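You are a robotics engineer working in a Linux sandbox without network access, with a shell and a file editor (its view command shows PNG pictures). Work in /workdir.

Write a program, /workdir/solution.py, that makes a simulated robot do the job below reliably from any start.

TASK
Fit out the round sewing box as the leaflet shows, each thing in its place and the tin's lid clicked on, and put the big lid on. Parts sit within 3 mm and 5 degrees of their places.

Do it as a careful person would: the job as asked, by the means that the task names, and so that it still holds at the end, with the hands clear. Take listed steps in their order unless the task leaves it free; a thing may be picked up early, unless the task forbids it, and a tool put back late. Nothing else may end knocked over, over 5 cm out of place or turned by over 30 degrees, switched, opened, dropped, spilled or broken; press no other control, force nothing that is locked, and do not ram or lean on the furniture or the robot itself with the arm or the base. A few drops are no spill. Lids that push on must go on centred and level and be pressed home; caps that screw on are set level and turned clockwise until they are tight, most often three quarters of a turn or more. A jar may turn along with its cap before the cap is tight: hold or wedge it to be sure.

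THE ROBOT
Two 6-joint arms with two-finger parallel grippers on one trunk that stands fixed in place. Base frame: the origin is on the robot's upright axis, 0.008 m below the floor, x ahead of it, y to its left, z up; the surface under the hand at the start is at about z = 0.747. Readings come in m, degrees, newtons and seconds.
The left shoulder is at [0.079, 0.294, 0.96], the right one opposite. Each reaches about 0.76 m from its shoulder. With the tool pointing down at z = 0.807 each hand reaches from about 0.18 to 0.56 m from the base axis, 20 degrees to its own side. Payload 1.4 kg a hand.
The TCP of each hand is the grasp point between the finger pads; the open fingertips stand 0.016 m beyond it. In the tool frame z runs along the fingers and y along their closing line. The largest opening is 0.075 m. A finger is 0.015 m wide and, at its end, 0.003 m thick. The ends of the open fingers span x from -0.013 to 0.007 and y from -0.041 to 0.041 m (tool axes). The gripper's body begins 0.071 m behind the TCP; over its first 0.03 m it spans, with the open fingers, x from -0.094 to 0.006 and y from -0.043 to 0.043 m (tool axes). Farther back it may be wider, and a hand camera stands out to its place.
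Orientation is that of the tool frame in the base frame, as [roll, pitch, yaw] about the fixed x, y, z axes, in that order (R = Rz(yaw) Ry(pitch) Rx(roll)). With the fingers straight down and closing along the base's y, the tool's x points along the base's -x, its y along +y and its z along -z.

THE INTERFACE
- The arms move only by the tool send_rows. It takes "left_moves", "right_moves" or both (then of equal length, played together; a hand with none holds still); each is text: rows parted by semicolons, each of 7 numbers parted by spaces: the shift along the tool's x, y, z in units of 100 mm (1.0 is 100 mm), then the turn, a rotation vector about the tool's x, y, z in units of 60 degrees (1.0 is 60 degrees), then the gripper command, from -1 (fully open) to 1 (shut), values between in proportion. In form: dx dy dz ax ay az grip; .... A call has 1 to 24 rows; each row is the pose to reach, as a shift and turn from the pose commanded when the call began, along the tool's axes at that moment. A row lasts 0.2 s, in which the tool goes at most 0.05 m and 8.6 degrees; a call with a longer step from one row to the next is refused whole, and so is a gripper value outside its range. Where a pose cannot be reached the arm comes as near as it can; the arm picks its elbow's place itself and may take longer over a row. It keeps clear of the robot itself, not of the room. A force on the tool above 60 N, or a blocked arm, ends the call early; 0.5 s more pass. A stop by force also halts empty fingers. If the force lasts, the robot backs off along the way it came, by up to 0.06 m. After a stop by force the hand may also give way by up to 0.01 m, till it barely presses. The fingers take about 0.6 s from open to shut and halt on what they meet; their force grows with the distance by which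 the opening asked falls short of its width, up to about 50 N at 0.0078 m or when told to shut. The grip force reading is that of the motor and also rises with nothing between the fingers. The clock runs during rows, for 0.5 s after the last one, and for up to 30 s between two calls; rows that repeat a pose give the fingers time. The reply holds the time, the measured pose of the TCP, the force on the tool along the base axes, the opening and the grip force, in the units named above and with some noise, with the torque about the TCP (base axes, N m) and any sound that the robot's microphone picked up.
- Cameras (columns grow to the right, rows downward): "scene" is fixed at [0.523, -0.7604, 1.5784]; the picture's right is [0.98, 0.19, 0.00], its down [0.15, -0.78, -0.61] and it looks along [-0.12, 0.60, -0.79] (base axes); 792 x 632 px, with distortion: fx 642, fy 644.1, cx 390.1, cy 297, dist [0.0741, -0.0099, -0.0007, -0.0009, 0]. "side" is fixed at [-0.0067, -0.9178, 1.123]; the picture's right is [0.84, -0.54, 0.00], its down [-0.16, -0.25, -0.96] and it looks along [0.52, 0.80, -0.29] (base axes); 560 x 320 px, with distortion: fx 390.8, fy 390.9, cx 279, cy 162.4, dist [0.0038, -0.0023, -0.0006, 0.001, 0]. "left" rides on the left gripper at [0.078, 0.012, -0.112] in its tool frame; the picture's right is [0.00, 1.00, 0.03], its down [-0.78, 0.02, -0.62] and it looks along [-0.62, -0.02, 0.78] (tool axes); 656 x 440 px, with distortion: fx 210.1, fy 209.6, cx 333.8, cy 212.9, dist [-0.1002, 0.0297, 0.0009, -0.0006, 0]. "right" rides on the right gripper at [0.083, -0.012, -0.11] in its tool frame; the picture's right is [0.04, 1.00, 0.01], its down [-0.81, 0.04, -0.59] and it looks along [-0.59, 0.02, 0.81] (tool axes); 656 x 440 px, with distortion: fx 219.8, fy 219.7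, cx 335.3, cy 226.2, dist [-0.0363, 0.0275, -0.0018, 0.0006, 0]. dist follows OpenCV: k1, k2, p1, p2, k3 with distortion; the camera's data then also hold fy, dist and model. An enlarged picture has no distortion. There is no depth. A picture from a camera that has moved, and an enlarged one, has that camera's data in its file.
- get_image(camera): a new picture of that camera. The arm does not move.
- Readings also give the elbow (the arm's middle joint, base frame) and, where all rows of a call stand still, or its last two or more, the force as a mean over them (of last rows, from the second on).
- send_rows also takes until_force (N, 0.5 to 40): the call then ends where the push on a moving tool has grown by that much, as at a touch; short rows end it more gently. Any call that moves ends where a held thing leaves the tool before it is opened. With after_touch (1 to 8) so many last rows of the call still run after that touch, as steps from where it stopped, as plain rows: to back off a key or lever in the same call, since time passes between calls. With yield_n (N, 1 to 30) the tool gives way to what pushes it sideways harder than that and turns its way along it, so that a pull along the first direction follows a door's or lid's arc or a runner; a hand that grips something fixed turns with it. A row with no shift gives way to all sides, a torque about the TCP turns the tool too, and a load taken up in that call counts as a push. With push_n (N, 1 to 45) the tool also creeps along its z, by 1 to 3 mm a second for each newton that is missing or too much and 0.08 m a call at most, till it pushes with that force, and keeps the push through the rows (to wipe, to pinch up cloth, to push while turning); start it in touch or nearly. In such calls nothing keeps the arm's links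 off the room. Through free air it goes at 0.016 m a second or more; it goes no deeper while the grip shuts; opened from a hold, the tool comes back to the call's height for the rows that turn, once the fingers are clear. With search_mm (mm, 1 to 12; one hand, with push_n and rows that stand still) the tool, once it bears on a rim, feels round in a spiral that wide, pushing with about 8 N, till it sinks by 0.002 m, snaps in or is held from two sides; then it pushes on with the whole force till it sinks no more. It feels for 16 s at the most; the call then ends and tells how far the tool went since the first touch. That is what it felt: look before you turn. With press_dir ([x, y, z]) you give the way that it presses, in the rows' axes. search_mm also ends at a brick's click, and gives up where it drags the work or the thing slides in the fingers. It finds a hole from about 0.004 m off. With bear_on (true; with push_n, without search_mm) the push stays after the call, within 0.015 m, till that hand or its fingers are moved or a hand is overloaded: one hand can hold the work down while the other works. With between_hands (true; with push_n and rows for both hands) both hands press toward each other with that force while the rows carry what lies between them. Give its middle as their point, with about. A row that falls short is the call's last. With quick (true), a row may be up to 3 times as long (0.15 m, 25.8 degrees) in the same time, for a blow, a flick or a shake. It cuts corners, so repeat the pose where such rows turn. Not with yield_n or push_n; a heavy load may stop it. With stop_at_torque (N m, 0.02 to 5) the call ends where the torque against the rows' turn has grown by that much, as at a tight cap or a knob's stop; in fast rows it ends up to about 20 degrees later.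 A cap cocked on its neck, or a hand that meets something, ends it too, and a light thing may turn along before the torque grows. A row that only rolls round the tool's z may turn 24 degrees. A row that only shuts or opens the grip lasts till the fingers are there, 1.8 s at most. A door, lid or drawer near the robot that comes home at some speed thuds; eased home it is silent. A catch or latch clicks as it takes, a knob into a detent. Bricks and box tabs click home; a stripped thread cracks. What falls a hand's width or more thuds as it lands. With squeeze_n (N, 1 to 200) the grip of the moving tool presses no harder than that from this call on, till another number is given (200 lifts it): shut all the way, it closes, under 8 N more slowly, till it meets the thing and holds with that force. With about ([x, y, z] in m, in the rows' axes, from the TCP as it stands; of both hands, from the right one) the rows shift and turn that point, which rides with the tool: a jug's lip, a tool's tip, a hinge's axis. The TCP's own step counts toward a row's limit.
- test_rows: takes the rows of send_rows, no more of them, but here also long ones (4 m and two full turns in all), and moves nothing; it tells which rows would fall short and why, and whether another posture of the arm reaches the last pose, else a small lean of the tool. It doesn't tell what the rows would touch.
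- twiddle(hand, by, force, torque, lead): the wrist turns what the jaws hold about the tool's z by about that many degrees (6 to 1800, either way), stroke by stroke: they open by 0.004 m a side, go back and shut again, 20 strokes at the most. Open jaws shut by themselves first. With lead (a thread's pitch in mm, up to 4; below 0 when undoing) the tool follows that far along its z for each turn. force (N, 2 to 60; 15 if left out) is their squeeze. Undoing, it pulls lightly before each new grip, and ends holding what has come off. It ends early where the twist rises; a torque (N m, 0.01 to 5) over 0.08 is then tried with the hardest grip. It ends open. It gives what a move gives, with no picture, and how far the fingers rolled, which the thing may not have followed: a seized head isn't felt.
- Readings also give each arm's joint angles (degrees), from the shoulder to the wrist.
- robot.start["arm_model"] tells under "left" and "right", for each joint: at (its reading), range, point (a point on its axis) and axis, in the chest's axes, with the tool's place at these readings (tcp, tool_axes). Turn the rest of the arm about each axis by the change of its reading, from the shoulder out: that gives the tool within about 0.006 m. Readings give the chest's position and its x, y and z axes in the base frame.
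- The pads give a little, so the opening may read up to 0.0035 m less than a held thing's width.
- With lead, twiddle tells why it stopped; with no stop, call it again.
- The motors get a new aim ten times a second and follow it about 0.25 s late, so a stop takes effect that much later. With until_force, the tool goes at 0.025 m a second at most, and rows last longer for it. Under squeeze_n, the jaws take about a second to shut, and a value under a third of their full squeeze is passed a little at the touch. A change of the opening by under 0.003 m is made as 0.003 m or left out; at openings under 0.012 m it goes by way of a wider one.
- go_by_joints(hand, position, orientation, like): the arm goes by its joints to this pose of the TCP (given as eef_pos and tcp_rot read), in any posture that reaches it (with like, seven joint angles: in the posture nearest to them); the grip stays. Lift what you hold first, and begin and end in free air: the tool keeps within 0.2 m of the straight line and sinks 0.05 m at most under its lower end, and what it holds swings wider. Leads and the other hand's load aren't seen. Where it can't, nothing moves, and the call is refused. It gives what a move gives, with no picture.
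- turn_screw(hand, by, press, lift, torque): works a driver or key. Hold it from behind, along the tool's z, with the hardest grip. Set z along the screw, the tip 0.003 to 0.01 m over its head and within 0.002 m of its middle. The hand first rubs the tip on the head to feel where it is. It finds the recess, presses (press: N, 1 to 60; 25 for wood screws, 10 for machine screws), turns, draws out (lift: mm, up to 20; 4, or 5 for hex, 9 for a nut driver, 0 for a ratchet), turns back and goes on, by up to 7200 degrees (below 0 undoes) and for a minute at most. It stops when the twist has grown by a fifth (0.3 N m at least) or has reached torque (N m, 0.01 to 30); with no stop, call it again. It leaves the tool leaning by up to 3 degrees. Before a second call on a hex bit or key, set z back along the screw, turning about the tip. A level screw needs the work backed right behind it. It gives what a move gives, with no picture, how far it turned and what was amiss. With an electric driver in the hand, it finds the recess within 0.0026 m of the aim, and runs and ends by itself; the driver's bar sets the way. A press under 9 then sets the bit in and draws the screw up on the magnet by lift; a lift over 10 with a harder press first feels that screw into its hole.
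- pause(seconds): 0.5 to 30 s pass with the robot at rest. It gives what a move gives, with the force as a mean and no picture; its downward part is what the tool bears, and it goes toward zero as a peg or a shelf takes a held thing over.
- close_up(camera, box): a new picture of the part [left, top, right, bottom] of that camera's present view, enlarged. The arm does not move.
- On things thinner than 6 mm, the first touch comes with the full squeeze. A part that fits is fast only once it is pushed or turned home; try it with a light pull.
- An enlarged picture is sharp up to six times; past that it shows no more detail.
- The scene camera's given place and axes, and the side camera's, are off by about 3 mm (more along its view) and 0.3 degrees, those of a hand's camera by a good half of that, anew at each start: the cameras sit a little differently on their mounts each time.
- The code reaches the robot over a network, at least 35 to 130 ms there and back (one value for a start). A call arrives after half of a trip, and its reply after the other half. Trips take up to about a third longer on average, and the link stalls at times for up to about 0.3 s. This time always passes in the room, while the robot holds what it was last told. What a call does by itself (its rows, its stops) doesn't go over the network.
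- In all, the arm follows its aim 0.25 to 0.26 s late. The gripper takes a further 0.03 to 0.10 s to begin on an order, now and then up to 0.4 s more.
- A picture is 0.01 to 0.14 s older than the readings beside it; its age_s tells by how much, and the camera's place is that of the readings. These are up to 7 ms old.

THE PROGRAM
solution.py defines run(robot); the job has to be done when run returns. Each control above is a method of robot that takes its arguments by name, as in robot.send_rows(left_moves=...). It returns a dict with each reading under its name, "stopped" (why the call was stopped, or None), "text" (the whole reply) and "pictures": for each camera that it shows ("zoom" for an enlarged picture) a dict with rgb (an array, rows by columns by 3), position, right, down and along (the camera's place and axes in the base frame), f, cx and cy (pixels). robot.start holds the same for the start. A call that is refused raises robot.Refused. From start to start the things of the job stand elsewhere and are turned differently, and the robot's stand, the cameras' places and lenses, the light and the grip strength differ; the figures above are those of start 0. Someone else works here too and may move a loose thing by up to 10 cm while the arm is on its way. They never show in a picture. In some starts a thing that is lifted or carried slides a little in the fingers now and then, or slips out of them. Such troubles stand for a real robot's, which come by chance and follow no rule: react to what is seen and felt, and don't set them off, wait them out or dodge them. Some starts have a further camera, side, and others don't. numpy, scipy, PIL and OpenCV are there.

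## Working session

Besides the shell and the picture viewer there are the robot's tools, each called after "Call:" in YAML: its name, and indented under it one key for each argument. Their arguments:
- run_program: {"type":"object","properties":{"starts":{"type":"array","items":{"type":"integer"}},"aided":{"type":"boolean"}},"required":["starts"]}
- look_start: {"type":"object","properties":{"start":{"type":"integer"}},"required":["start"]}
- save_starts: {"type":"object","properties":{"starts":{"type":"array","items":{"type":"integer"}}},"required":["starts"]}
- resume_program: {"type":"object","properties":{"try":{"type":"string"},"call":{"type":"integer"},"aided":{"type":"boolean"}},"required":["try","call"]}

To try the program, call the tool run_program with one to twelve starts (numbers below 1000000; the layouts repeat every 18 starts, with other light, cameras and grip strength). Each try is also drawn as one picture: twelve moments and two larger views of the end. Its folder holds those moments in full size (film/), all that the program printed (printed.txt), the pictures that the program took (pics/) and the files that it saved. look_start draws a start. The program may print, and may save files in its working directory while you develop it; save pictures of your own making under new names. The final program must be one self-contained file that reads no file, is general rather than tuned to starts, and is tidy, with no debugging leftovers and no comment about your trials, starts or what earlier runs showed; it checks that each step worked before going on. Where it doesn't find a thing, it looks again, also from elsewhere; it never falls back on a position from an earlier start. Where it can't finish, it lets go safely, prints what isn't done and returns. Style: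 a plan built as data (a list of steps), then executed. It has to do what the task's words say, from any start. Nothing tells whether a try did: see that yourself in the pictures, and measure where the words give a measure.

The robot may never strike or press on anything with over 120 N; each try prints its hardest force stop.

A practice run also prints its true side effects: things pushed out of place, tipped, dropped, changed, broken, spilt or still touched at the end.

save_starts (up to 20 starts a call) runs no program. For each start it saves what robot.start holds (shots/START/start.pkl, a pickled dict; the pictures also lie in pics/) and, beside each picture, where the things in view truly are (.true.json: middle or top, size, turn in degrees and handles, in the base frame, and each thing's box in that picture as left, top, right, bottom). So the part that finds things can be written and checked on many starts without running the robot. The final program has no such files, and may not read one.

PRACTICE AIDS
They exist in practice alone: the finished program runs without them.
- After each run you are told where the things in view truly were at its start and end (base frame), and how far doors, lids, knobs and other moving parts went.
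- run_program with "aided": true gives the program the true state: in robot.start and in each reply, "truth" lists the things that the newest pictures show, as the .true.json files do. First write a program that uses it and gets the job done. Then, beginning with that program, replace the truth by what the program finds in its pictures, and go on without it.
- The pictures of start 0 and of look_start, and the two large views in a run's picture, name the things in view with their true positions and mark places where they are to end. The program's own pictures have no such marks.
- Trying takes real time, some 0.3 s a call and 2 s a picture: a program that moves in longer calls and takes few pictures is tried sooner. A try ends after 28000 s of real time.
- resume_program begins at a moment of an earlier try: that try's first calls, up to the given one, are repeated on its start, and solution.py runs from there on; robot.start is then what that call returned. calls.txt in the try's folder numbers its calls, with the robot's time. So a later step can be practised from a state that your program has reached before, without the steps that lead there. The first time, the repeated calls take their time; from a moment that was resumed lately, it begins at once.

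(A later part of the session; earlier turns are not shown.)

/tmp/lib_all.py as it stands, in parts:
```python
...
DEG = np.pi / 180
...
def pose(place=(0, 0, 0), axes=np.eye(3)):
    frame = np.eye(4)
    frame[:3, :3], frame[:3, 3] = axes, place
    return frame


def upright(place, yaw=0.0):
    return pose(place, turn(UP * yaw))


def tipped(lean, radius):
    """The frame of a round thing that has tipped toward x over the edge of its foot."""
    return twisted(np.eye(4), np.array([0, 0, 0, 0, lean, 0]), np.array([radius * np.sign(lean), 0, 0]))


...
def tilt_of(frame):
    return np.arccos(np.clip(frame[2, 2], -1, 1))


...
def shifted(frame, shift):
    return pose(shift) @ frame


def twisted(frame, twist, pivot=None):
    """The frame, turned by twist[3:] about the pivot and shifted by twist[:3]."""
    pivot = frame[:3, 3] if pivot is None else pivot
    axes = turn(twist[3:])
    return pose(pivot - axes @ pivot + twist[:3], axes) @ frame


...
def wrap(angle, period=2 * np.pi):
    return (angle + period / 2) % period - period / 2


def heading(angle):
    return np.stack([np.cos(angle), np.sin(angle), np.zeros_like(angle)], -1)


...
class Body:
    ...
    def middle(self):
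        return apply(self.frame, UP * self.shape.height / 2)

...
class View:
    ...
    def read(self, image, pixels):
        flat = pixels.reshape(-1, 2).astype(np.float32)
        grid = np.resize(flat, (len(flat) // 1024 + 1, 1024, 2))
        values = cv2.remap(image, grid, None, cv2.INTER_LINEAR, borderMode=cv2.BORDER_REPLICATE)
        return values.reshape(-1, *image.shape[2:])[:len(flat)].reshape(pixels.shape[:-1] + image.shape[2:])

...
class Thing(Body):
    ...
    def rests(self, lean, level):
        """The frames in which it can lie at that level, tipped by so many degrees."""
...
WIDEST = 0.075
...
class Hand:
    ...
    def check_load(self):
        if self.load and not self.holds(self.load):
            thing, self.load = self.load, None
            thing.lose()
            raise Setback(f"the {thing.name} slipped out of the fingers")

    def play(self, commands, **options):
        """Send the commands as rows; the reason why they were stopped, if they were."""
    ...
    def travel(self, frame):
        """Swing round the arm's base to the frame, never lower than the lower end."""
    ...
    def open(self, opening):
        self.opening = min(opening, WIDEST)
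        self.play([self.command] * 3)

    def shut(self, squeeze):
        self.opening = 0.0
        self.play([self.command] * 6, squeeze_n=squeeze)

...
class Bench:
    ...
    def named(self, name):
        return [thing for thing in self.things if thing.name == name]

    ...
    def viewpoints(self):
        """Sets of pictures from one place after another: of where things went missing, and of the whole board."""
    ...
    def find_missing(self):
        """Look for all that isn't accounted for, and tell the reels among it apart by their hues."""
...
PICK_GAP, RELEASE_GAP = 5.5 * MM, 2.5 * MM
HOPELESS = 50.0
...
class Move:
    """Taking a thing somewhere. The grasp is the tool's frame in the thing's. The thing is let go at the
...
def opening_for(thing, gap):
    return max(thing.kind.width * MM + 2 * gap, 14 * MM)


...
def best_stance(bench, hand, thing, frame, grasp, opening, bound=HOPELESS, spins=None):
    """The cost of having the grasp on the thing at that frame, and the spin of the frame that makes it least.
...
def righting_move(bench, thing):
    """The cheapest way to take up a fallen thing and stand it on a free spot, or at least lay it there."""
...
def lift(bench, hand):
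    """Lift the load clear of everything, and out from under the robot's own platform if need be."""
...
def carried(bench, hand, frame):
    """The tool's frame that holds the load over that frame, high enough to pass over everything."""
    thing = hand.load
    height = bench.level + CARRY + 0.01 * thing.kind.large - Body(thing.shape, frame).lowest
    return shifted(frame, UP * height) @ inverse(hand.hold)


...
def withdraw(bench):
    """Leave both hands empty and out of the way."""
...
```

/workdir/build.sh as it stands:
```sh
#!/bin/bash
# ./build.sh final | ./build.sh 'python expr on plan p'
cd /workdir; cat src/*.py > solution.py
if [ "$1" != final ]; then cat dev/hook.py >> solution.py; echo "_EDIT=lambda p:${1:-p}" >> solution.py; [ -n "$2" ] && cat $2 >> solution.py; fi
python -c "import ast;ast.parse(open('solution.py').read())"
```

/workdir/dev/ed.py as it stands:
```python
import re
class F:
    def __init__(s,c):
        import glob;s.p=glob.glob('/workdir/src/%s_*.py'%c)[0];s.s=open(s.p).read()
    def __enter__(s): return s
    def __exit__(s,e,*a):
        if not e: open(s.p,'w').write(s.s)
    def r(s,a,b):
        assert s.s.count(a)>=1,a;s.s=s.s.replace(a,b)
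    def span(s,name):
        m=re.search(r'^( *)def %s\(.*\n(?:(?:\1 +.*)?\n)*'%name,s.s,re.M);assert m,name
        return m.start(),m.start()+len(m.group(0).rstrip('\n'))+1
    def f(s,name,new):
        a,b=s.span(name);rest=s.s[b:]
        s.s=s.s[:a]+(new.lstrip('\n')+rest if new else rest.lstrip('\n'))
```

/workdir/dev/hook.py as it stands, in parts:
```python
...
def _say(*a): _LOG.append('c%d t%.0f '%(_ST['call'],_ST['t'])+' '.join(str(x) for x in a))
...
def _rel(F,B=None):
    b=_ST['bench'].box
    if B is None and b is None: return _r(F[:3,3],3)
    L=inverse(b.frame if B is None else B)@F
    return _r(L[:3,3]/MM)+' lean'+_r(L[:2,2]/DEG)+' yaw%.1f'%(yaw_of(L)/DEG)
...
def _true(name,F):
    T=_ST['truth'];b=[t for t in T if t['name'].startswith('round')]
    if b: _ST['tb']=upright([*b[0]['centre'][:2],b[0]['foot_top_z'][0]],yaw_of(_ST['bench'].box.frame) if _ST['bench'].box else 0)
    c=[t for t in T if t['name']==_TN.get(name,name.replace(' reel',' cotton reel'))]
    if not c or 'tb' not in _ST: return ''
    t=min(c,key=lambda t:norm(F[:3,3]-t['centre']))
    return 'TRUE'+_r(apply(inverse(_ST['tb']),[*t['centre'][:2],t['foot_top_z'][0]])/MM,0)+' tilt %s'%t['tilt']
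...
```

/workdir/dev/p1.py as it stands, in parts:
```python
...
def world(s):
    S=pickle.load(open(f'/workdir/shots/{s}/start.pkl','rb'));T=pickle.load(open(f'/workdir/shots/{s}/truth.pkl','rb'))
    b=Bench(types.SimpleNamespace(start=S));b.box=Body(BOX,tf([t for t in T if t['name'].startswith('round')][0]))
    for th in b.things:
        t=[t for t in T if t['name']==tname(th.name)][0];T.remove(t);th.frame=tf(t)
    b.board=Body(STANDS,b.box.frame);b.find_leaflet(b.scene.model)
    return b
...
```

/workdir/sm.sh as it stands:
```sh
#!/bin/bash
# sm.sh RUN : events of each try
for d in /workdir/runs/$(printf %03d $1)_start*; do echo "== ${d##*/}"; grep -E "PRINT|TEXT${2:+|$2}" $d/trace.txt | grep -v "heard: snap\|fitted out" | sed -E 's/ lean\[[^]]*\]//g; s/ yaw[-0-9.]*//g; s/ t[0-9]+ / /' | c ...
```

Call:
run_program:
  starts: [6,11]
  aided: true

```text
start 6: the program ran to its end; ended at 646 s after 689 calls; force stops 0; side effects: none; picture: runs/012_start6/film.png
truly, at the start (base frame, m): cream divider middle [0.495, 0.334, 0.775], turned 2.0 degrees; teal divider middle [0.491, 0.394, 0.775], turned 1.0 degrees; red cotton reel middle [0.387, 0.294, 0.775], turned -147.0 degrees; orange cotton reel middle [0.404, 0.181, 0.775], turned -61.0 degrees; yellow cotton reel middle [0.526, 0.304, 0.775], turned -43.0 degrees; purple cotton reel middle [0.422, 0.265, 0.775], turned 170.0 degrees; blue cotton reel middle [0.445, 0.228, 0.775], turned -139.0 degrees; green cotton reel middle [0.494, 0.186, 0.775], turned -98.0 degrees; thimble middle [0.366, 0.195, 0.768], turned -91.0 degrees; thimble middle [0.544, 0.146, 0.768], turned -23.0 degrees; pincushion middle [0.59, 0.283, 0.775], turned -122.0 degrees; button tin middle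 [0.583, 0.213, 0.771], turned -170.0 degrees; sewing box lid middle [0.55, -0.279, 0.777], turned -174.0 degrees; button tin lid middle [0.633, 0.117, 0.762], turned -164.0 degrees; round sewing box middle [0.481, -0.012, 0.783], turned -88.0 degrees; sewing project board middle [0.506, -0.011, 0.757], turned -88.0 degrees
truly, at the end (base frame, m): cream divider middle [0.482, -0.012, 0.781], turned -88.0 degrees; teal divider middle [0.482, -0.012, 0.781], turned 2.0 degrees; red cotton reel middle [0.501, 0.056, 0.781], turned -134.0 degrees; orange cotton reel middle [0.53, 0.04, 0.781], turned -69.0 degrees; yellow cotton reel middle [0.549, 0.012, 0.781], turned -109.0 degrees; purple cotton reel middle [0.55, -0.032, 0.781], turned 122.0 degrees; blue cotton reel middle [0.534, -0.061, 0.781], turned -118.0 degrees; green cotton reel middle [0.507, -0.079, 0.781], turned -75.0 degrees; thimble middle [0.404, 0.003, 0.774], turned -160.0 degrees; pincushion middle [0.442, 0.024, 0.781], turned -149.0 degrees; button tin middle [0.442, -0.057, 0.777], turned 152.0 degrees; sewing box lid middle [0.482, -0.012, 0.817], turned -142.0 degrees; button tin lid middle [0.442, -0.057, 0.788], turned 166.0 degrees
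The box is fitted out and closed.
calls 689 pics 354 sim 646 real 1035 cpu 89

start 11: the program ran to its end; ended at 758 s after 716 calls; force stops 0; side effects: none; picture: runs/012_start11/film.png
truly, at the start (base frame, m): cream divider middle [0.38, 0.366, 0.775], turned 21.0 degrees; teal divider middle [0.376, 0.317, 0.775], turned -175.0 degrees; red cotton reel middle [0.411, 0.12, 0.775], turned -5.0 degrees; orange cotton reel middle [0.435, 0.2, 0.775], turned -40.0 degrees; yellow cotton reel middle [0.394, 0.272, 0.775], turned -88.0 degrees; purple cotton reel middle [0.356, 0.253, 0.775], turned 133.0 degrees; blue cotton reel middle [0.252, 0.088, 0.775], turned -78.0 degrees; green cotton reel middle [0.304, 0.275, 0.775], turned 100.0 degrees; thimble middle [0.287, 0.182, 0.768], turned -177.0 degrees; thimble middle [0.369, 0.132, 0.768], turned 92.0 degrees; pincushion middle [0.455, 0.248, 0.775], turned -87.0 degrees; button tin middle [0.493, 0.194, 0.771], turned -90.0 degrees; sewing box lid middle [0.362, -0.34, 0.777], turned 145.0 degrees; button tin lid middle [0.509, 0.106, 0.763], turned 88.0 degrees; round sewing box middle [0.381, -0.029, 0.783], turned -85.0 degrees; sewing project board middle [0.406, -0.026, 0.757], turned -85.0 degrees
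truly, at the end (base frame, m): cream divider middle [0.383, -0.028, 0.781], turned -85.0 degrees; teal divider middle [0.383, -0.028, 0.781], turned -175.0 degrees; red cotton reel middle [0.399, 0.041, 0.781], turned 20.0 degrees; orange cotton reel middle [0.428, 0.026, 0.781], turned -55.0 degrees; yellow cotton reel middle [0.448, 0.0, 0.781], turned -170.0 degrees; purple cotton reel middle [0.451, -0.043, 0.781], turned 58.0 degrees; blue cotton reel middle [0.437, -0.073, 0.781], turned -96.0 degrees; green cotton reel middle [0.411, -0.093, 0.781], turned 155.0 degrees; thimble middle [0.304, -0.017, 0.774], turned 116.0 degrees; pincushion middle [0.341, 0.007, 0.781], turned -122.0 degrees; button tin middle [0.345, -0.074, 0.777], turned -129.0 degrees; sewing box lid middle [0.382, -0.028, 0.817], turned -161.0 degrees; button tin lid middle [0.345, -0.074, 0.789], turned 50.0 degrees
thimble 2 onto its stub: the thimble isn't where it was
tin into its ring: the tin slipped out of the fingers
tin into its ring: the tin slipped out of the fingers
The box is fitted out and closed.
calls 716 pics 359 sim 758 real 1188 cpu 95
```

```bash
cd /workdir && ./sm.sh 12 "SPOT"; c=$(grep "isn't where" runs/012_start11/trace.txt | head -1 | sed -E 's/^c([0-9]+).*/\1/'); awk -v a=$((c-7)) -v b=$((c+6)) '{c=substr($1,2)+0} c>=a&&c<=b' runs/012_start11/trace.txt | cut -c1-140; grep -A1 "left the tool" runs/012_start11/trace.txt runs/009*/trace.txt | grep " M " | cut -c1-170
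```

```text
== 012_start11
c449 PRINT thimble 2 onto its stub: the thimble isn't where it was
c453 SPOT thimble 1 0.3s [-40.5 158.7 -0.0] TRUE[-40 158 0] tilt 0
c537 TEXT ['stopped in row 9 (left hand): the held thing left the tool; the commanded pose is now the measured one'] {}
c538 PRINT tin into its ring: the tin slipped out of the fingers
c542 SPOT tin 1 0.5s [124.0 207.5 -1.5] TRUE[124 209 0] tilt 0
c558 TEXT ['stopped in row 8 (left hand): the held thing left the tool; the commanded pose is now the measured one'] {}
c559 PRINT tin into its ring: the tin slipped out of the fingers
c563 SPOT tin 1 0.4s [124.3 213.1 -1.5] TRUE[124 214 0] tilt 0
== 012_start6
c443 t473 M r travel<park lag [-0.0 -0.5 -0.1] F [0 2 -1] w21.2 g0 q3=83 tip [-342.2 -567.4 186.9] 
c444 t478 M l travel<pick lag [-1.6 -0.3 0.2] F [-1 0 -1] w27.5 g0 q3=133 tip [-78.5 218.5 84.1] 
c446 t478 F458 o:review BOX 0.89/139 corr [0.1 1.0 -0.2 0.0 -0.0 0.2]
c447 t478 F459 review tin 0.00/0 [134.7 213.0 -1.9] lean[0.0 0.0] yaw-5.0 d[0.0 0.0 0.0] TRUE[130 211 0] tilt 0
c447 t478 F460 review tin 0.88/124 [134.2 209.6 -2.7] lean[0.0 0.0] yaw-5.0 d[-0.2 -3.4 -0.8] TRUE[130 211 0] tilt 0
c447 t478 F461 review pincushion 0.00/0 [98.7 270.6 0.2] lean[0.0 0.0] yaw-5.0 d[0.0 0.0 0.0] TRUE[97 269 0] tilt 0
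c447 t478 F462 review pincushion 0.88/118 [98.6 268.4 -0.4] lean[0.0 0.0] yaw-5.0 d[0.2 -2.1 -0.6] TRUE[97 269 0] tilt 0
c447 t478 F463 review thimble 0.90/84 [-75.7 218.4 0.3] lean[0.0 0.0] yaw-5.0 d[0.3 0.5 0.2] TRUE[-76 217 0] tilt 0
c448 t480 M l settle<pick lag [-0.7 -0.5 0.9] F [-0 -1 1] w27.5 g0 q3=139 tip [-77.3 218.7 31.8] 
c449 t480 F464 sight thimble 0.05/78 [-66.9 220.7 3.2] lean[0.0 0.0] yaw-5.0 d[8.6 3.1 2.9] TRUE[-40 158 0] tilt 0
c449 t480 PRINT thimble 2 onto its stub: the thimble isn't where it was
c450 t482 M l let_go<free_hand lag [-0.6 -0.9 -0.6] F [0 1 -2] w27.5 g0 q3=133 tip [-77.9 217.9 83.4] 
c451 t487 M l travel<park lag [-1.0 -0.8 0.6] F [-1 -4 -2] w27.5 g0 q3=86 tip [-235.4 665.5 187.6] 
c452 t487 F465 follow_box BOX 0.92/428 corr [0.0 0.2 0.0 0.0 0.0 -0.0]
c453 t487 F466 spot THIMBLE 0.75/86 [-40.5 158.7 -0.0] lean[0.0 0.0] yaw-5.0 d[-0.6 0.3 -0.0] 
c453 t487 F467 spot THIMBLE 0.17/41 [-144.4 64.8 -0.1] lean[0.0 0.0] yaw-5.0 d[0.5 0.3 -0.1] 
c453 t487 F468 spot THIMBLE 0.16/37 [-133.9 401.7 0.0] lean[0.0 0.0] yaw-5.0 d[0.0 -0.6 0.0] 
c453 t487 SPOT thimble 1 0.3s [-40.5 158.7 -0.0] lean[0.0 0.0] yaw-5.0 TRUE[-40 158 0] tilt 0
c453 t487 PLAN thimble left cost 1.9 tilt 30 from [-40.5 158.7 -0.0] lean[0.0 0.0] yaw-5.0 to [-76.7 19.1 6.0] lean[0.0 0.0] yaw-70.0 13
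c454 t497 M l travel<pick lag [-0.6 0.6 -0.2] F [1 -1 1] w27.5 g0 q3=135 tip [-40.3 158.7 85.4] 
runs/012_start11/trace.txt-c537 t574 M l lift<carry lag [0.1 -0.1 1.4] F [0 1 0] w22.9 g0 q3=78 load [133.5 210.0 80.8] lean[-0.4 0.1] yaw-4.9 
runs/012_start11/trace.txt-c558 t601 M l lift<carry lag [0.2 0.5 -5.4] F [2 -1 -0] w31.0 g0 q3=80 load [128.1 209.1 74.9] lean[-0.2 0.0] yaw-5.0 
runs/009_start11/trace.txt-c439 t486 M l carry<put_down lag [0.1 -0.3 -26.7] F [2 -1 1] w0.0 g32 q3=139 load [-74.8 216.6 53.6] lean[0.0 0.1] yaw0.1 
runs/009_start11/trace.txt-c440 t487 M l open<let_go lag [0.0 0.1 -0.1] F [1 -1 -0] w22.0 g0 q3=139 tip [-75.4 217.3 69.4] 
runs/009_start11/trace.txt-c458 t514 M l carry<put_down lag [0.5 -0.4 -1.1] F [-0 -0 -2] w3.2 g0 q3=135 load [-71.6 215.1 79.0] lean[0.0 0.1] yaw-0.1 
runs/009_start11/trace.txt-c459 t516 M l open<let_go lag [0.0 0.3 -0.2] F [0 0 0] w22.0 g0 q3=135 tip [-72.4 216.5 94.4] 
runs/009_start7/trace.txt-c461 t470 M l travel<carry lag [-35.0 177.9 -2.1] F [0 0 -0] w0.0 g33 q3=104 load [-9.3 111.1 80.5] lean[-0.2 0.2] yaw3.5 
runs/009_start7/trace.txt-c462 t471 M l open<let_go lag [0.2 0.6 -0.2] F [-3 0 -0] w30.9 g0 q3=104 tip [-6.5 111.0 110.0] 
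```

View /workdir/runs/012_start11/film.png

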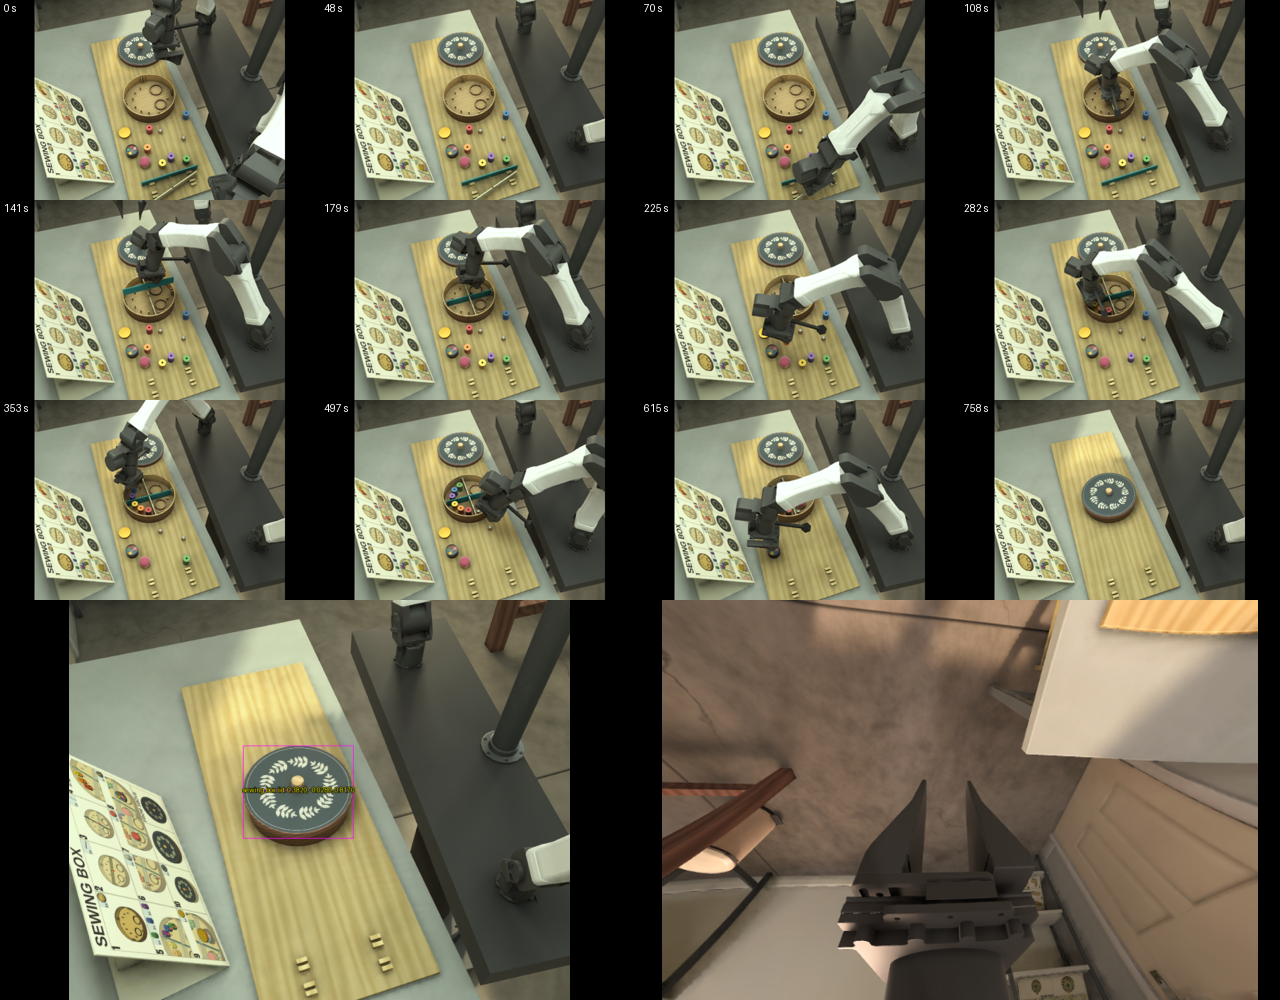

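```bash
cd /workdir && cat > dev/drop.py <<'E'

_carry=carry;_DONE=set()
def carry(bench,move):
    hand,thing=move.hand,move.hand.load
    if 'rng' not in _ST: _ST['rng']=np.random.default_rng(int(abs(bench.scene.given[0,3])*1e6))
    R=_ST['rng']
    if move.gate and id(thing) not in _DONE and _WHICH(thing.name):
        _DONE.add(id(thing));u=_PART(R);lift(bench,hand)
        def follow(cs):
            del hand.follow
            k=int(u*len(cs));k=min(k,len(cs)-1)
            if k: hand.follow(cs[:k])
            _say('PRINT DROP',thing.name,'u=%.2f'%u,_rel(thing.frame))
            hand.opening=min(WIDEST,hand.width+.012)
            nxt=twisted(hand.command,np.r_[heading(R.uniform(0,6.3))*R.uniform(0,.02),R.normal(size=3)*.04])
            hand.play([nxt]*4);hand.shut(20);hand.check_load()
        hand.follow=follow
        hand.travel(carried(bench,hand,move.target))
    _carry(bench,move)
_execute=execute
def execute(bench,step):
    if step.thing not in bench.things or (step.base is not bench.box and not step.base.fitted): return
    try: _execute(bench,step);_say('PRINT OK',step.title)
    except Impasse as e:
        _say('PRINT IMPASSE',e,_true(step.thing.name,pose(step.thing.last_seen) if step.thing.frame is None else step.thing.frame));withdraw(bench)
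        bench.things=[t for t in bench.things if t.frame is not None]
def print(*a): _say('PRINT',*a)
E
cat dev/drop.py > /tmp/x.py; cat >> /tmp/x.py <<'E'
_WHICH=lambda n:True
_PART=lambda R:R.uniform(0,.3)
E
./build.sh '[p[2],p[3],p[8],p[9],p[10],p[11],p[12]]' /tmp/x.py
```

```text
(no output)
```

Call:
run_program:
  starts: [0,12,15,17]
  aided: true

```text
start 0: the program ran to its end; ended at 570 s after 472 calls; force stops 0; side effects: none; picture: runs/013_start0/film.png
truly, at the start (base frame, m): cream divider middle [0.386, 0.34, 0.777], turned -176.0 degrees; teal divider middle [0.405, 0.282, 0.778], turned -160.0 degrees; red cotton reel middle [0.291, 0.186, 0.777], turned -157.0 degrees; orange cotton reel middle [0.331, 0.077, 0.777], turned 163.0 degrees; yellow cotton reel middle [0.443, 0.233, 0.777], turned 156.0 degrees; purple cotton reel middle [0.27, 0.036, 0.777], turned -100.0 degrees; blue cotton reel middle [0.347, 0.198, 0.777], turned 4.0 degrees; green cotton reel middle [0.467, 0.067, 0.777], turned -111.0 degrees; thimble middle [0.302, 0.112, 0.77], turned 111.0 degrees; thimble middle [0.397, 0.112, 0.77], turned -28.0 degrees; pincushion middle [0.503, 0.227, 0.777], turned -107.0 degrees; button tin middle [0.481, 0.163, 0.773], turned 133.0 degrees; sewing box lid middle [0.351, -0.378, 0.779], turned 50.0 degrees; button tin lid middle [0.544, 0.058, 0.765], turned 1.0 degrees; round sewing box middle [0.391, -0.071, 0.785], turned -86.0 degrees; sewing project board middle [0.416, -0.07, 0.759], turned -86.0 degrees
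truly, at the end (base frame, m): cream divider middle [0.386, 0.34, 0.777], turned -176.0 degrees; teal divider middle [0.405, 0.282, 0.778], turned -160.0 degrees; red cotton reel middle [0.408, -0.003, 0.783], turned -165.0 degrees; orange cotton reel middle [0.438, -0.018, 0.783], turned 155.0 degrees; yellow cotton reel middle [0.443, 0.233, 0.777], turned 156.0 degrees; purple cotton reel middle [0.27, 0.036, 0.777], turned -100.0 degrees; blue cotton reel middle [0.347, 0.198, 0.777], turned 4.0 degrees; green cotton reel middle [0.467, 0.067, 0.777], turned -111.0 degrees; thimble middle [0.368, 0.004, 0.776], turned 93.0 degrees; thimble middle [0.313, -0.057, 0.776], turned -16.0 degrees; pincushion middle [0.351, -0.035, 0.783], turned -134.0 degrees; button tin middle [0.351, -0.116, 0.779], turned 132.0 degrees; sewing box lid middle [0.351, -0.378, 0.779], turned 50.0 degrees; button tin lid middle [0.351, -0.116, 0.792], turned 0.0 degrees
calls 472 pics 221 sim 570 real 813 cpu 83

start 12: the program ran to its end; ended at 476 s after 364 calls; force stops 0; side effects: none; picture: runs/013_start12/film.png
truly, at the start (base frame, m): cream divider middle [0.429, 0.229, 0.768], turned 180.0 degrees; teal divider middle [0.436, 0.199, 0.768], turned 180.0 degrees; red cotton reel middle [0.365, 0.025, 0.768], turned -30.0 degrees; orange cotton reel middle [0.308, -0.001, 0.768], turned 12.0 degrees; yellow cotton reel middle [0.312, 0.04, 0.768], turned 33.0 degrees; purple cotton reel middle [0.424, 0.154, 0.768], turned 75.0 degrees; blue cotton reel middle [0.315, 0.12, 0.768], turned 99.0 degrees; green cotton reel middle [0.354, 0.097, 0.768], turned -54.0 degrees; thimble middle [0.412, 0.0, 0.761], turned -116.0 degrees; thimble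 middle [0.551, -0.129, 0.761], turned -138.0 degrees; pincushion middle [0.527, 0.106, 0.768], turned 38.0 degrees; button tin middle [0.512, 0.026, 0.764], turned 119.0 degrees; sewing box lid middle [0.311, -0.428, 0.77], turned -30.0 degrees; button tin lid middle [0.528, -0.036, 0.756], turned 177.0 degrees; round sewing box middle [0.403, -0.161, 0.776], turned -90.0 degrees; sewing project board middle [0.428, -0.161, 0.75], turned -90.0 degrees
truly, at the end (base frame, m): cream divider middle [0.429, 0.229, 0.768], turned 180.0 degrees; teal divider middle [0.436, 0.199, 0.768], turned 180.0 degrees; red cotton reel middle [0.425, -0.094, 0.774], turned -41.0 degrees; orange cotton reel middle [0.308, -0.001, 0.768], turned 12.0 degrees; yellow cotton reel middle [0.453, -0.112, 0.774], turned -43.0 degrees; purple cotton reel middle [0.424, 0.154, 0.768], turned 75.0 degrees; blue cotton reel middle [0.315, 0.12, 0.768], turned 99.0 degrees; green cotton reel middle [0.354, 0.097, 0.768], turned -54.0 degrees; thimble middle [0.327, -0.142, 0.767], turned -145.0 degrees; thimble middle [0.384, -0.084, 0.767], turned -158.0 degrees; pincushion middle [0.366, -0.123, 0.774], turned 150.0 degrees; button tin middle [0.465, 0.004, 0.764], turned 14.0 degrees; sewing box lid middle [0.311, -0.428, 0.77], turned -30.0 degrees; button tin lid middle [0.528, -0.036, 0.756], turned 177.0 degrees
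calls 364 pics 165 sim 476 real 662 cpu 95

start 15: the program ran to its end; ended at 594 s after 496 calls; force stops 0; side effects: none; picture: runs/013_start15/film.png
truly, at the start (base frame, m): cream divider middle [0.507, 0.259, 0.763], turned 180.0 degrees; teal divider middle [0.506, 0.214, 0.763], turned 180.0 degrees; red cotton reel middle [0.395, 0.152, 0.763], turned -17.0 degrees; orange cotton reel middle [0.493, 0.17, 0.763], turned 55.0 degrees; yellow cotton reel middle [0.549, 0.063, 0.763], turned 14.0 degrees; purple cotton reel middle [0.624, -0.137, 0.763], turned 111.0 degrees; blue cotton reel middle [0.451, 0.167, 0.763], turned -19.0 degrees; green cotton reel middle [0.515, 0.045, 0.763], turned 8.0 degrees; thimble middle [0.409, 0.057, 0.756], turned -49.0 degrees; thimble middle [0.448, -0.276, 0.756], turned 144.0 degrees; pincushion middle [0.566, 0.169, 0.763], turned 97.0 degrees; button tin middle [0.598, 0.081, 0.759], turned -129.0 degrees; sewing box lid middle [0.514, -0.403, 0.765], turned -45.0 degrees; button tin lid middle [0.626, 0.005, 0.75], turned 104.0 degrees; round sewing box middle [0.479, -0.131, 0.771], turned -90.0 degrees; sewing project board middle [0.504, -0.131, 0.745], turned -90.0 degrees
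truly, at the end (base frame, m): cream divider middle [0.507, 0.259, 0.763], turned 180.0 degrees; teal divider middle [0.506, 0.214, 0.763], turned 180.0 degrees; red cotton reel middle [0.502, -0.063, 0.769], turned -52.0 degrees; orange cotton reel middle [0.53, -0.082, 0.769], turned 21.0 degrees; yellow cotton reel middle [0.549, 0.063, 0.763], turned 14.0 degrees; purple cotton reel middle [0.624, -0.137, 0.763], turned 111.0 degrees; blue cotton reel middle [0.45, 0.167, 0.763], turned -19.0 degrees; green cotton reel middle [0.515, 0.045, 0.763], turned 8.0 degrees; thimble middle [0.404, -0.112, 0.762], turned -88.0 degrees; thimble middle [0.461, -0.053, 0.762], turned 113.0 degrees; pincushion middle [0.442, -0.092, 0.769], turned 56.0 degrees; button tin middle [0.438, -0.173, 0.765], turned -166.0 degrees; sewing box lid middle [0.514, -0.403, 0.765], turned -45.0 degrees; button tin lid middle [0.438, -0.174, 0.778], turned 112.0 degrees
calls 496 pics 228 sim 594 real 811 cpu 74

start 17: the program ran to its end; ended at 575 s after 517 calls; force stops 0; side effects: none; picture: runs/013_start17/film.png
truly, at the start (base frame, m): cream divider middle [0.484, 0.357, 0.766], turned 5.0 degrees; teal divider middle [0.48, 0.402, 0.766], turned -159.0 degrees; red cotton reel middle [0.515, 0.302, 0.766], turned -43.0 degrees; orange cotton reel middle [0.43, 0.17, 0.766], turned -169.0 degrees; yellow cotton reel middle [0.367, 0.31, 0.766], turned 35.0 degrees; purple cotton reel middle [0.382, 0.134, 0.766], turned 103.0 degrees; blue cotton reel middle [0.354, 0.229, 0.766], turned 180.0 degrees; green cotton reel middle [0.468, 0.299, 0.766], turned -146.0 degrees; thimble middle [0.499, 0.247, 0.759], turned -98.0 degrees; thimble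 middle [0.523, 0.197, 0.759], turned 162.0 degrees; pincushion middle [0.564, 0.287, 0.766], turned 167.0 degrees; button tin middle [0.6, 0.225, 0.762], turned -142.0 degrees; sewing box lid middle [0.507, -0.259, 0.768], turned 11.0 degrees; button tin lid middle [0.601, 0.124, 0.753], turned -97.0 degrees; round sewing box middle [0.488, 0.012, 0.774], turned -85.0 degrees; sewing project board middle [0.513, 0.014, 0.748], turned -85.0 degrees
truly, at the end (base frame, m): cream divider middle [0.484, 0.357, 0.766], turned 5.0 degrees; teal divider middle [0.48, 0.402, 0.766], turned -159.0 degrees; red cotton reel middle [0.533, 0.066, 0.772], turned -72.0 degrees; orange cotton reel middle [0.504, 0.082, 0.772], turned -162.0 degrees; yellow cotton reel middle [0.367, 0.31, 0.766], turned 35.0 degrees; purple cotton reel middle [0.382, 0.134, 0.766], turned 103.0 degrees; blue cotton reel middle [0.354, 0.229, 0.766], turned 180.0 degrees; green cotton reel middle [0.468, 0.299, 0.766], turned -146.0 degrees; thimble middle [0.41, 0.025, 0.765], turned -113.0 degrees; thimble middle [0.462, 0.086, 0.765], turned -141.0 degrees; pincushion middle [0.446, 0.048, 0.772], turned 141.0 degrees; button tin middle [0.448, -0.033, 0.768], turned 175.0 degrees; sewing box lid middle [0.507, -0.259, 0.768], turned 11.0 degrees; button tin lid middle [0.448, -0.034, 0.78], turned -100.0 degrees
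calls 517 pics 246 sim 575 real 831 cpu 77
```

```bash
cd /workdir; W=120 ./sm.sh 13 "SPOT" | grep -v "slipped out\|PRINT OK"; grep -h ORDER runs/013_start1[27]/trace.txt | cut -c1-600
```

```text
== 013_start0
c42 PRINT DROP red reel u=0.04 [-85.8 261.7 79.5]
c48 SPOT red reel 1 0.3s [-71.0 266.6 -0.5] TRUE[-72 265 0] tilt 0
c97 PRINT orange reel onto its peg: no longer where it was: orange reel
c101 SPOT orange reel 1 0.3s [-21.6 193.1 0.1] TRUE[-23 193 0] tilt 0
c116 PRINT DROP orange reel u=0.26 [-14.7 186.1 79.1]
c122 SPOT orange reel 1 0.3s [-14.1 187.1 0.0] TRUE[-16 186 0] tilt 0
c176 PRINT DROP thimble u=0.28 [-71.9 180.1 79.0]
c183 SPOT thimble 1 0.4s [-71.1 180.4 -0.0] TRUE[-72 181 0] tilt 0
c248 PRINT DROP thimble u=0.20 [18.7 173.3 80.5]
c254 SPOT thimble 1 0.4s [19.1 172.1 0.1] TRUE[18 173 0] tilt 0
c304 PRINT DROP pincushion u=0.07 [133.4 290.1 76.7]
c310 SPOT pincushion 1 4.7s [131.0 287.4 -0.2] TRUE[129 287 0] tilt 0
c371 PRINT DROP tin u=0.16 [105.0 216.8 80.3]
c377 SPOT tin 1 0.5s [68.7 258.9 -1.8] TRUE[67 257 0] tilt 0
c427 PRINT DROP tin lid u=0.22 [137.2 89.2 76.6]
c434 SPOT tin lid 1 0.3s [135.7 89.1 -0.4] TRUE[135 89 0] tilt 0
== 013_start12
c36 PRINT red reel onto its peg: no longer where it was: red reel
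c41 SPOT red reel 1 0.3s [46.1 227.9 -0.2] TRUE[45 228 0] tilt 0
c59 PRINT DROP red reel u=0.22 [43.1 217.9 77.1]
c66 SPOT red reel 1 0.3s [43.0 217.5 -0.0] TRUE[42 217 0] tilt 0
c116 PRINT DROP orange reel u=0.26 [-61.8 179.6 78.9]
c123 SPOT orange reel 1 0.3s [-61.5 179.8 -0.0] TRUE[-96 160 0] tilt 0
c181 PRINT DROP thimble u=0.02 [147.5 33.2 75.4]
c188 SPOT thimble 1 0.3s [147.8 33.6 -0.1] TRUE[148 34 0] tilt 0
c238 PRINT DROP thimble u=0.07 [8.0 161.0 77.3]
c245 SPOT thimble 1 0.3s [8.2 162.0 -0.2] TRUE[7 162 0] tilt 0
c298 PRINT DROP pincushion u=0.22 [110.3 232.7 81.0]
c305 SPOT pincushion 1 0.3s [99.5 241.0 0.5] TRUE[99 241 0] tilt 0
c357 PRINT DROP tin u=0.27 [94.7 142.3 81.2]
c364 SPOT tin 1 24.8s [62.0 165.0 26.7] TRUE[61 165 0] tilt 180
c364 PRINT IMPASSE neither hand can take the tin to its place TRUE[61 165 0] tilt 180
== 013_start15
c46 PRINT DROP red reel u=0.27 [-67.1 254.2 78.3]
c53 SPOT red reel 1 0.4s [-67.1 250.1 -0.1] TRUE[-68 250 0] tilt 0
c108 PRINT DROP orange reel u=0.04 [11.8 300.7 78.1]
c114 SPOT orange reel 1 0.4s [-1.0 305.1 -0.0] TRUE[-2 305 0] tilt 0
c174 PRINT DROP thimble u=0.22 [-26.6 -133.4 81.1]
c180 SPOT thimble 1 0.4s [-25.8 -134.0 0.0] TRUE[-26 -134 0] tilt 0
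c247 PRINT DROP thimble u=0.18 [-70.7 178.3 77.0]
c254 SPOT thimble 1 0.3s [-71.6 179.6 0.0] TRUE[-73 179 0] tilt 0
c311 PRINT DROP pincushion u=0.11 [85.1 291.0 78.3]
c318 SPOT pincushion 1 0.3s [82.9 287.5 0.8] TRUE[82 288 0] tilt 0
c388 PRINT DROP tin u=0.22 [106.4 183.5 78.4]
c395 SPOT tin 1 0.5s [111.7 182.3 -1.3] TRUE[111 184 0] tilt 0
c444 PRINT DROP tin lid u=0.27 [121.6 106.0 76.2]
c451 SPOT tin lid 1 0.3s [123.5 104.5 0.4] TRUE[123 105 0] tilt 0
== 013_start17
c44 PRINT DROP red reel u=0.02 [-45.0 162.9 77.2]
c50 SPOT red reel 1 0.4s [-45.5 161.7 -0.1] TRUE[52 287 0] tilt 0
c106 PRINT DROP orange reel u=0.24 [58.3 255.2 80.1]
c112 SPOT orange reel 1 0.4s [58.3 238.9 -0.2] TRUE[22 67 6] tilt 0
c190 PRINT DROP thimble u=0.04 [50.6 181.2 78.4]
c196 SPOT thimble 1 0.3s [52.0 182.7 -0.2] TRUE[53 182 0] tilt 0
c251 PRINT DROP thimble u=0.27 [26.9 199.3 80.4]
c257 SPOT thimble 1 0.3s [30.7 198.7 0.1] TRUE[31 198 0] tilt 0
c314 PRINT DROP pincushion u=0.06 [103.8 264.7 75.6]
c320 SPOT pincushion 1 0.3s [103.2 255.3 0.2] TRUE[104 256 0] tilt 0
c372 PRINT DROP tin u=0.30 [102.7 138.9 76.6]
c379 SPOT tin 1 0.5s [88.6 150.1 -1.6] TRUE[87 152 0] tilt 0
c384 PRINT tin into its ring: no longer where it was: tin lid
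c389 SPOT tin lid 1 0.3s [185.1 9.3 -0.5] TRUE[185 9 0] tilt 0
c446 TEXT ['left hand out of reach, approached as far as the arm can: row 8 (row 8: the arm is stretched; short by 0.005
c447 PRINT tin's lid onto the tin: the left arm stopped: out of reach
c29 t56 ORDER ['red reel', 'orange reel', 'yellow reel', 'purple reel', 'blue reel', 'green reel'] [('big lid', '[-91.1 -264.7 1.9]'), ('teal divider', '[32.6 360.2 -0.6]'), ('cream divider', '[25.3 389.8 -1.2]'), ('tin', '[109.2 186.5 -1.2]'), ('pincushion', '[124.3 267.1 0.5]'), ('tin lid', '[125.1 125.7 1.5]'), ('red reel', '[-37.9 186.0 -0.0]'), ('orange reel', '[-91.2 201.2 -0.1]'), ('yellow reel', '[-95.6 160.3 -0.1]'), ('green reel', '[-49.7 257.7 -0.1]'), ('blue reel', '[-88.9 281.3 -0.2]'), ('purple reel', '[20.9 315.4 -0.1]'), ('thimble', '[148.4 33.1 0.0]'), ('thimble', '[8.8 161.3 
c31 t62 ORDER ['red reel', 'orange reel', 'yellow reel', 'purple reel', 'blue reel', 'green reel'] [('big lid', '[-4.5 -269.0 1.6]'), ('teal divider', '[25.2 389.7 -0.7]'), ('cream divider', '[25.3 344.7 -1.1]'), ('tin', '[130.1 202.6 -1.3]'), ('pincushion', '[99.7 267.3 0.3]'), ('tin lid', '[122.4 101.9 -0.1]'), ('red reel', '[-44.7 162.6 0.0]'), ('orange reel', '[51.8 287.2 -0.1]'), ('yellow reel', '[-95.0 307.7 -0.2]'), ('green reel', '[4.5 287.9 -0.1]'), ('blue reel', '[-115.0 227.8 -0.3]'), ('purple reel', '[-94.9 131.0 -0.1]'), ('thimble', '[50.1 181.7 -0.1]'), ('thimble', '[31.3 233.8 -
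```

```bash
cd /workdir && ./py - <<'E'
from ed import F
with F('g') as e:
    e.r("def find_missing(self):","def find_missing(self, *first_looks):")
    e.r("for views in self.viewpoints())","for views in itertools.chain(first_looks, self.viewpoints()))")
    e.r("""        for thing in self.things:
            self.spot(views, thing, wary=True)
        self.find_missing()
""","""        self.find_missing(views)
""")
with F('h') as e:
    e.f('best_release','''
def best_release(bench, hand, thing, grasp, spots, bound=HOPELESS):
    """The cheapest way to set down a thing that is held by the grasp: upright or leaning so little that it
    rocks onto its foot, or else on its side."""
    def leaning(lean):
        if abs(lean) < 45:
            return tipped(lean * DEG, thing.shape.radius) @ squared
        body = Body(thing.shape, tipped(lean * DEG, 0) @ squared)
        return shifted(body.frame, -np.r_[body.middle[:2], body.lowest])

    squared = upright((0, 0, 0), np.arctan2(grasp[0, 1], grasp[1, 1]))
    slant = np.arctan2(-(squared @ grasp)[0, 2], -grasp[2, 2]) / DEG
    best = Move(bound)
    for rest, rock in [(0, 0)] if thing.kind.large else itertools.product((0, 90, -90), (0, 8, -8, 14, -14, 20, -20)):
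        cost = abs(rest) / 9 + (rock / 12) ** 2
        for spot in spots if -35 < wrap(slant - rest - rock, 360) < 58 else ():
            placing, spin = best_stance(bench, hand, thing, bench.board.frame @ spot, leaning(rest + rock) @ grasp,
                                        opening_for(thing, RELEASE_GAP), best.cost - cost)
            if spin is not None:
                best = Move(cost + placing, hand, grasp, bench.board,
                            spot @ spin @ leaning(rest + rock), spot @ spin @ leaning(rest))
    return best
''')
    e.r("slant = np.arctan2(-(squared @ grasp)[0, 2], -grasp[2, 2]) / DEG","slant = np.arctan2(-grasp[2, 0], -grasp[2, 2]) / DEG")
E
cat dev/p1.py
```

```text
from g10 import *
import time,sys,types
def world(s):
    S=pickle.load(open(f'/workdir/shots/{s}/start.pkl','rb'));T=pickle.load(open(f'/workdir/shots/{s}/truth.pkl','rb'))
    b=Bench(types.SimpleNamespace(start=S));b.box=Body(BOX,tf([t for t in T if t['name'].startswith('round')][0]))
    for th in b.things:
        t=[t for t in T if t['name']==tname(th.name)][0];T.remove(t);th.frame=tf(t)
    b.board=Body(STANDS,b.box.frame);b.find_leaflet(b.scene.model)
    return b
if __name__=='__main__':
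  for s in range(int(sys.argv[1]),18,2):
    b=world(s);o=[];t0=time.time()
    for st in make_plan(b,list(REEL_HUES)):
        if st.action is not seat_thing: continue
        txt=''
        for _ in range(3):
            try: mv=next_move(b,st.thing,st.base,st.seat)
            except Impasse: txt+='FAIL';break
            tilt=np.degrees(np.arccos(min(1,-mv.grasp[2,2])));txt+='%s%d%s:%.1f'%(mv.hand.side[0].upper(),round(tilt),'/%.0f'%(apply(mv.grasp,gripper_points(.02))[:,2].min()/MM) if len(st.thing.kind.tips)==3 else '',mv.cost);st.thing.frame=mv.target
            if mv.gate: break
            txt+='>'
        o.append(txt)
    print(s,b.box.frame[:2,3].round(2),round(time.time()-t0),' '.join(o),flush=True)
```

```bash
cd /workdir && python - <<'E'
p='dev/drop.py';s=open(p).read()
s=s.replace("""            _say('PRINT DROP'""","""            if u<.3 and _TIP(thing):
                t=np.degrees(np.arccos(min(1,-hand.frame[2,2])));ax=hand.command[:3,1]*(1 if t>12 else -1)
                hand.follow([twisted(hand.command,np.r_[0,0,0,ax*R.uniform(35,50)*DEG])])
            _say('PRINT DROP'""")
open(p,'w').write(s)
E
cat dev/drop.py > /tmp/x.py; cat >> /tmp/x.py <<'E'
_WHICH=lambda n:True
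_TIP=lambda t:not t.kind.large
_PART=lambda R:R.uniform(0.1,.3)
E
./build.sh '[p[2],p[3],p[8],p[9],p[10],p[11],p[12],p[0]]' /tmp/x.py
./py - <<'E'
from p1 import *
for s in (0,12,13):
  for name,lean in(('tin',180),('thimble',93),('thimble',180),('red reel',90),('pincushion',90),('tin lid',180)):
    b=world(s);th=b.named(name)[0];rs=th.rests(lean,b.level);p=th.frame[:3,3]*[1,1,0];o=[]
    for r in rs[::7]:
        th.frame=shifted(r,p);txt='';t=time.time()
        for _ in range(4):
            if not th.fallen: break
            mv=righting_move(b,th)
            if not mv.hand: txt+='FAIL';break
            txt+='%s%.0f(%.0f>%.0f) '%(mv.hand.side[0],mv.cost,180-tilt_of(th.frame@mv.grasp)/DEG,tilt_of(mv.release)/DEG);th.frame=mv.base.frame@mv.rest
        o.append(txt+'%.0fs'%(time.time()-t))
    print(s,name,lean,' | '.join(o))
E
```

```text
0 tin 180 r12(50>98) r10(44>90) r8(16>20) 2s
0 thimble 93 l12(14>90) r7(38>20) 2s | l4(50>14) 1s | r10(14>90) r3(50>14) 2s | l10(27>90) l4(24>14) 1s
0 thimble 180 l12(50>104) l10(8>90) l3(44>14) 4s
0 red reel 90 r5(16>20) 1s | l2(30>8) 1s | l5(16>20) 1s | r2(50>8) 1s
0 pincushion 90 l10(14>90) l4(16>20) 1s | l3(50>8) 1s | l6(38>20) 0s | l10(27>90) l4(16>20) 1s
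0 tin lid 180 r11(50>98) r10(44>90) r10(27>90) l9(38>20) 3s
12 tin 180 r12(30>98) r10(27>90) r10(27>90) r10(27>90) 3s
12 thimble 93 r10(27>90) l8(38>20) 2s | l8(44>20) 1s | r10(14>90) r10(14>90) r10(14>90) r10(14>90) 5s | l10(14>90) l10(27>90) l10(27>90) l10(27>90) 2s
12 thimble 180 l13(44>104) r10(0>90) l6(38>20) 4s
12 red reel 90 l2(44>14) 1s | l5(44>14) 1s | l2(30>8) 1s | l2(44>14) 1s
12 pincushion 90 l10(27>90) l10(27>90) l10(27>90) l10(27>90) 2s | l3(44>14) 0s | l4(38>20) 0s | l10(27>90) l10(27>90) l10(27>90) l10(27>90) 2s
12 tin lid 180 r14(44>104) r10(27>90) r10(27>90) r10(27>90) 2s
13 tin 180 l15(50>110) r1(50>8) 2s
13 thimble 93 l11(44>90) l10(14>90) l10(14>90) l10(14>90) 2s | l14(8>90) r2(44>14) 1s | r3(44>20) 1s | l10(0>90) l10(14>90) l10(14>90) l10(14>90) 2s
13 thimble 180 r13(44>104) r11(14>90) r10(27>90) r10(27>90) 3s
13 red reel 90 l1(50>8) 0s | l5(38>20) 1s | l1(50>8) 0s | l4(38>20) 0s
13 pincushion 90 l10(27>90) l10(27>90) l10(27>90) l10(27>90) 1s | l13(24>20) 0s | l27(27>90) l5(50>20) 1s | l11(38>90) l10(38>90) l10(38>90) l10(38>90) 1s
13 tin lid 180 l47(50>110) r5(50>8) 1s
```

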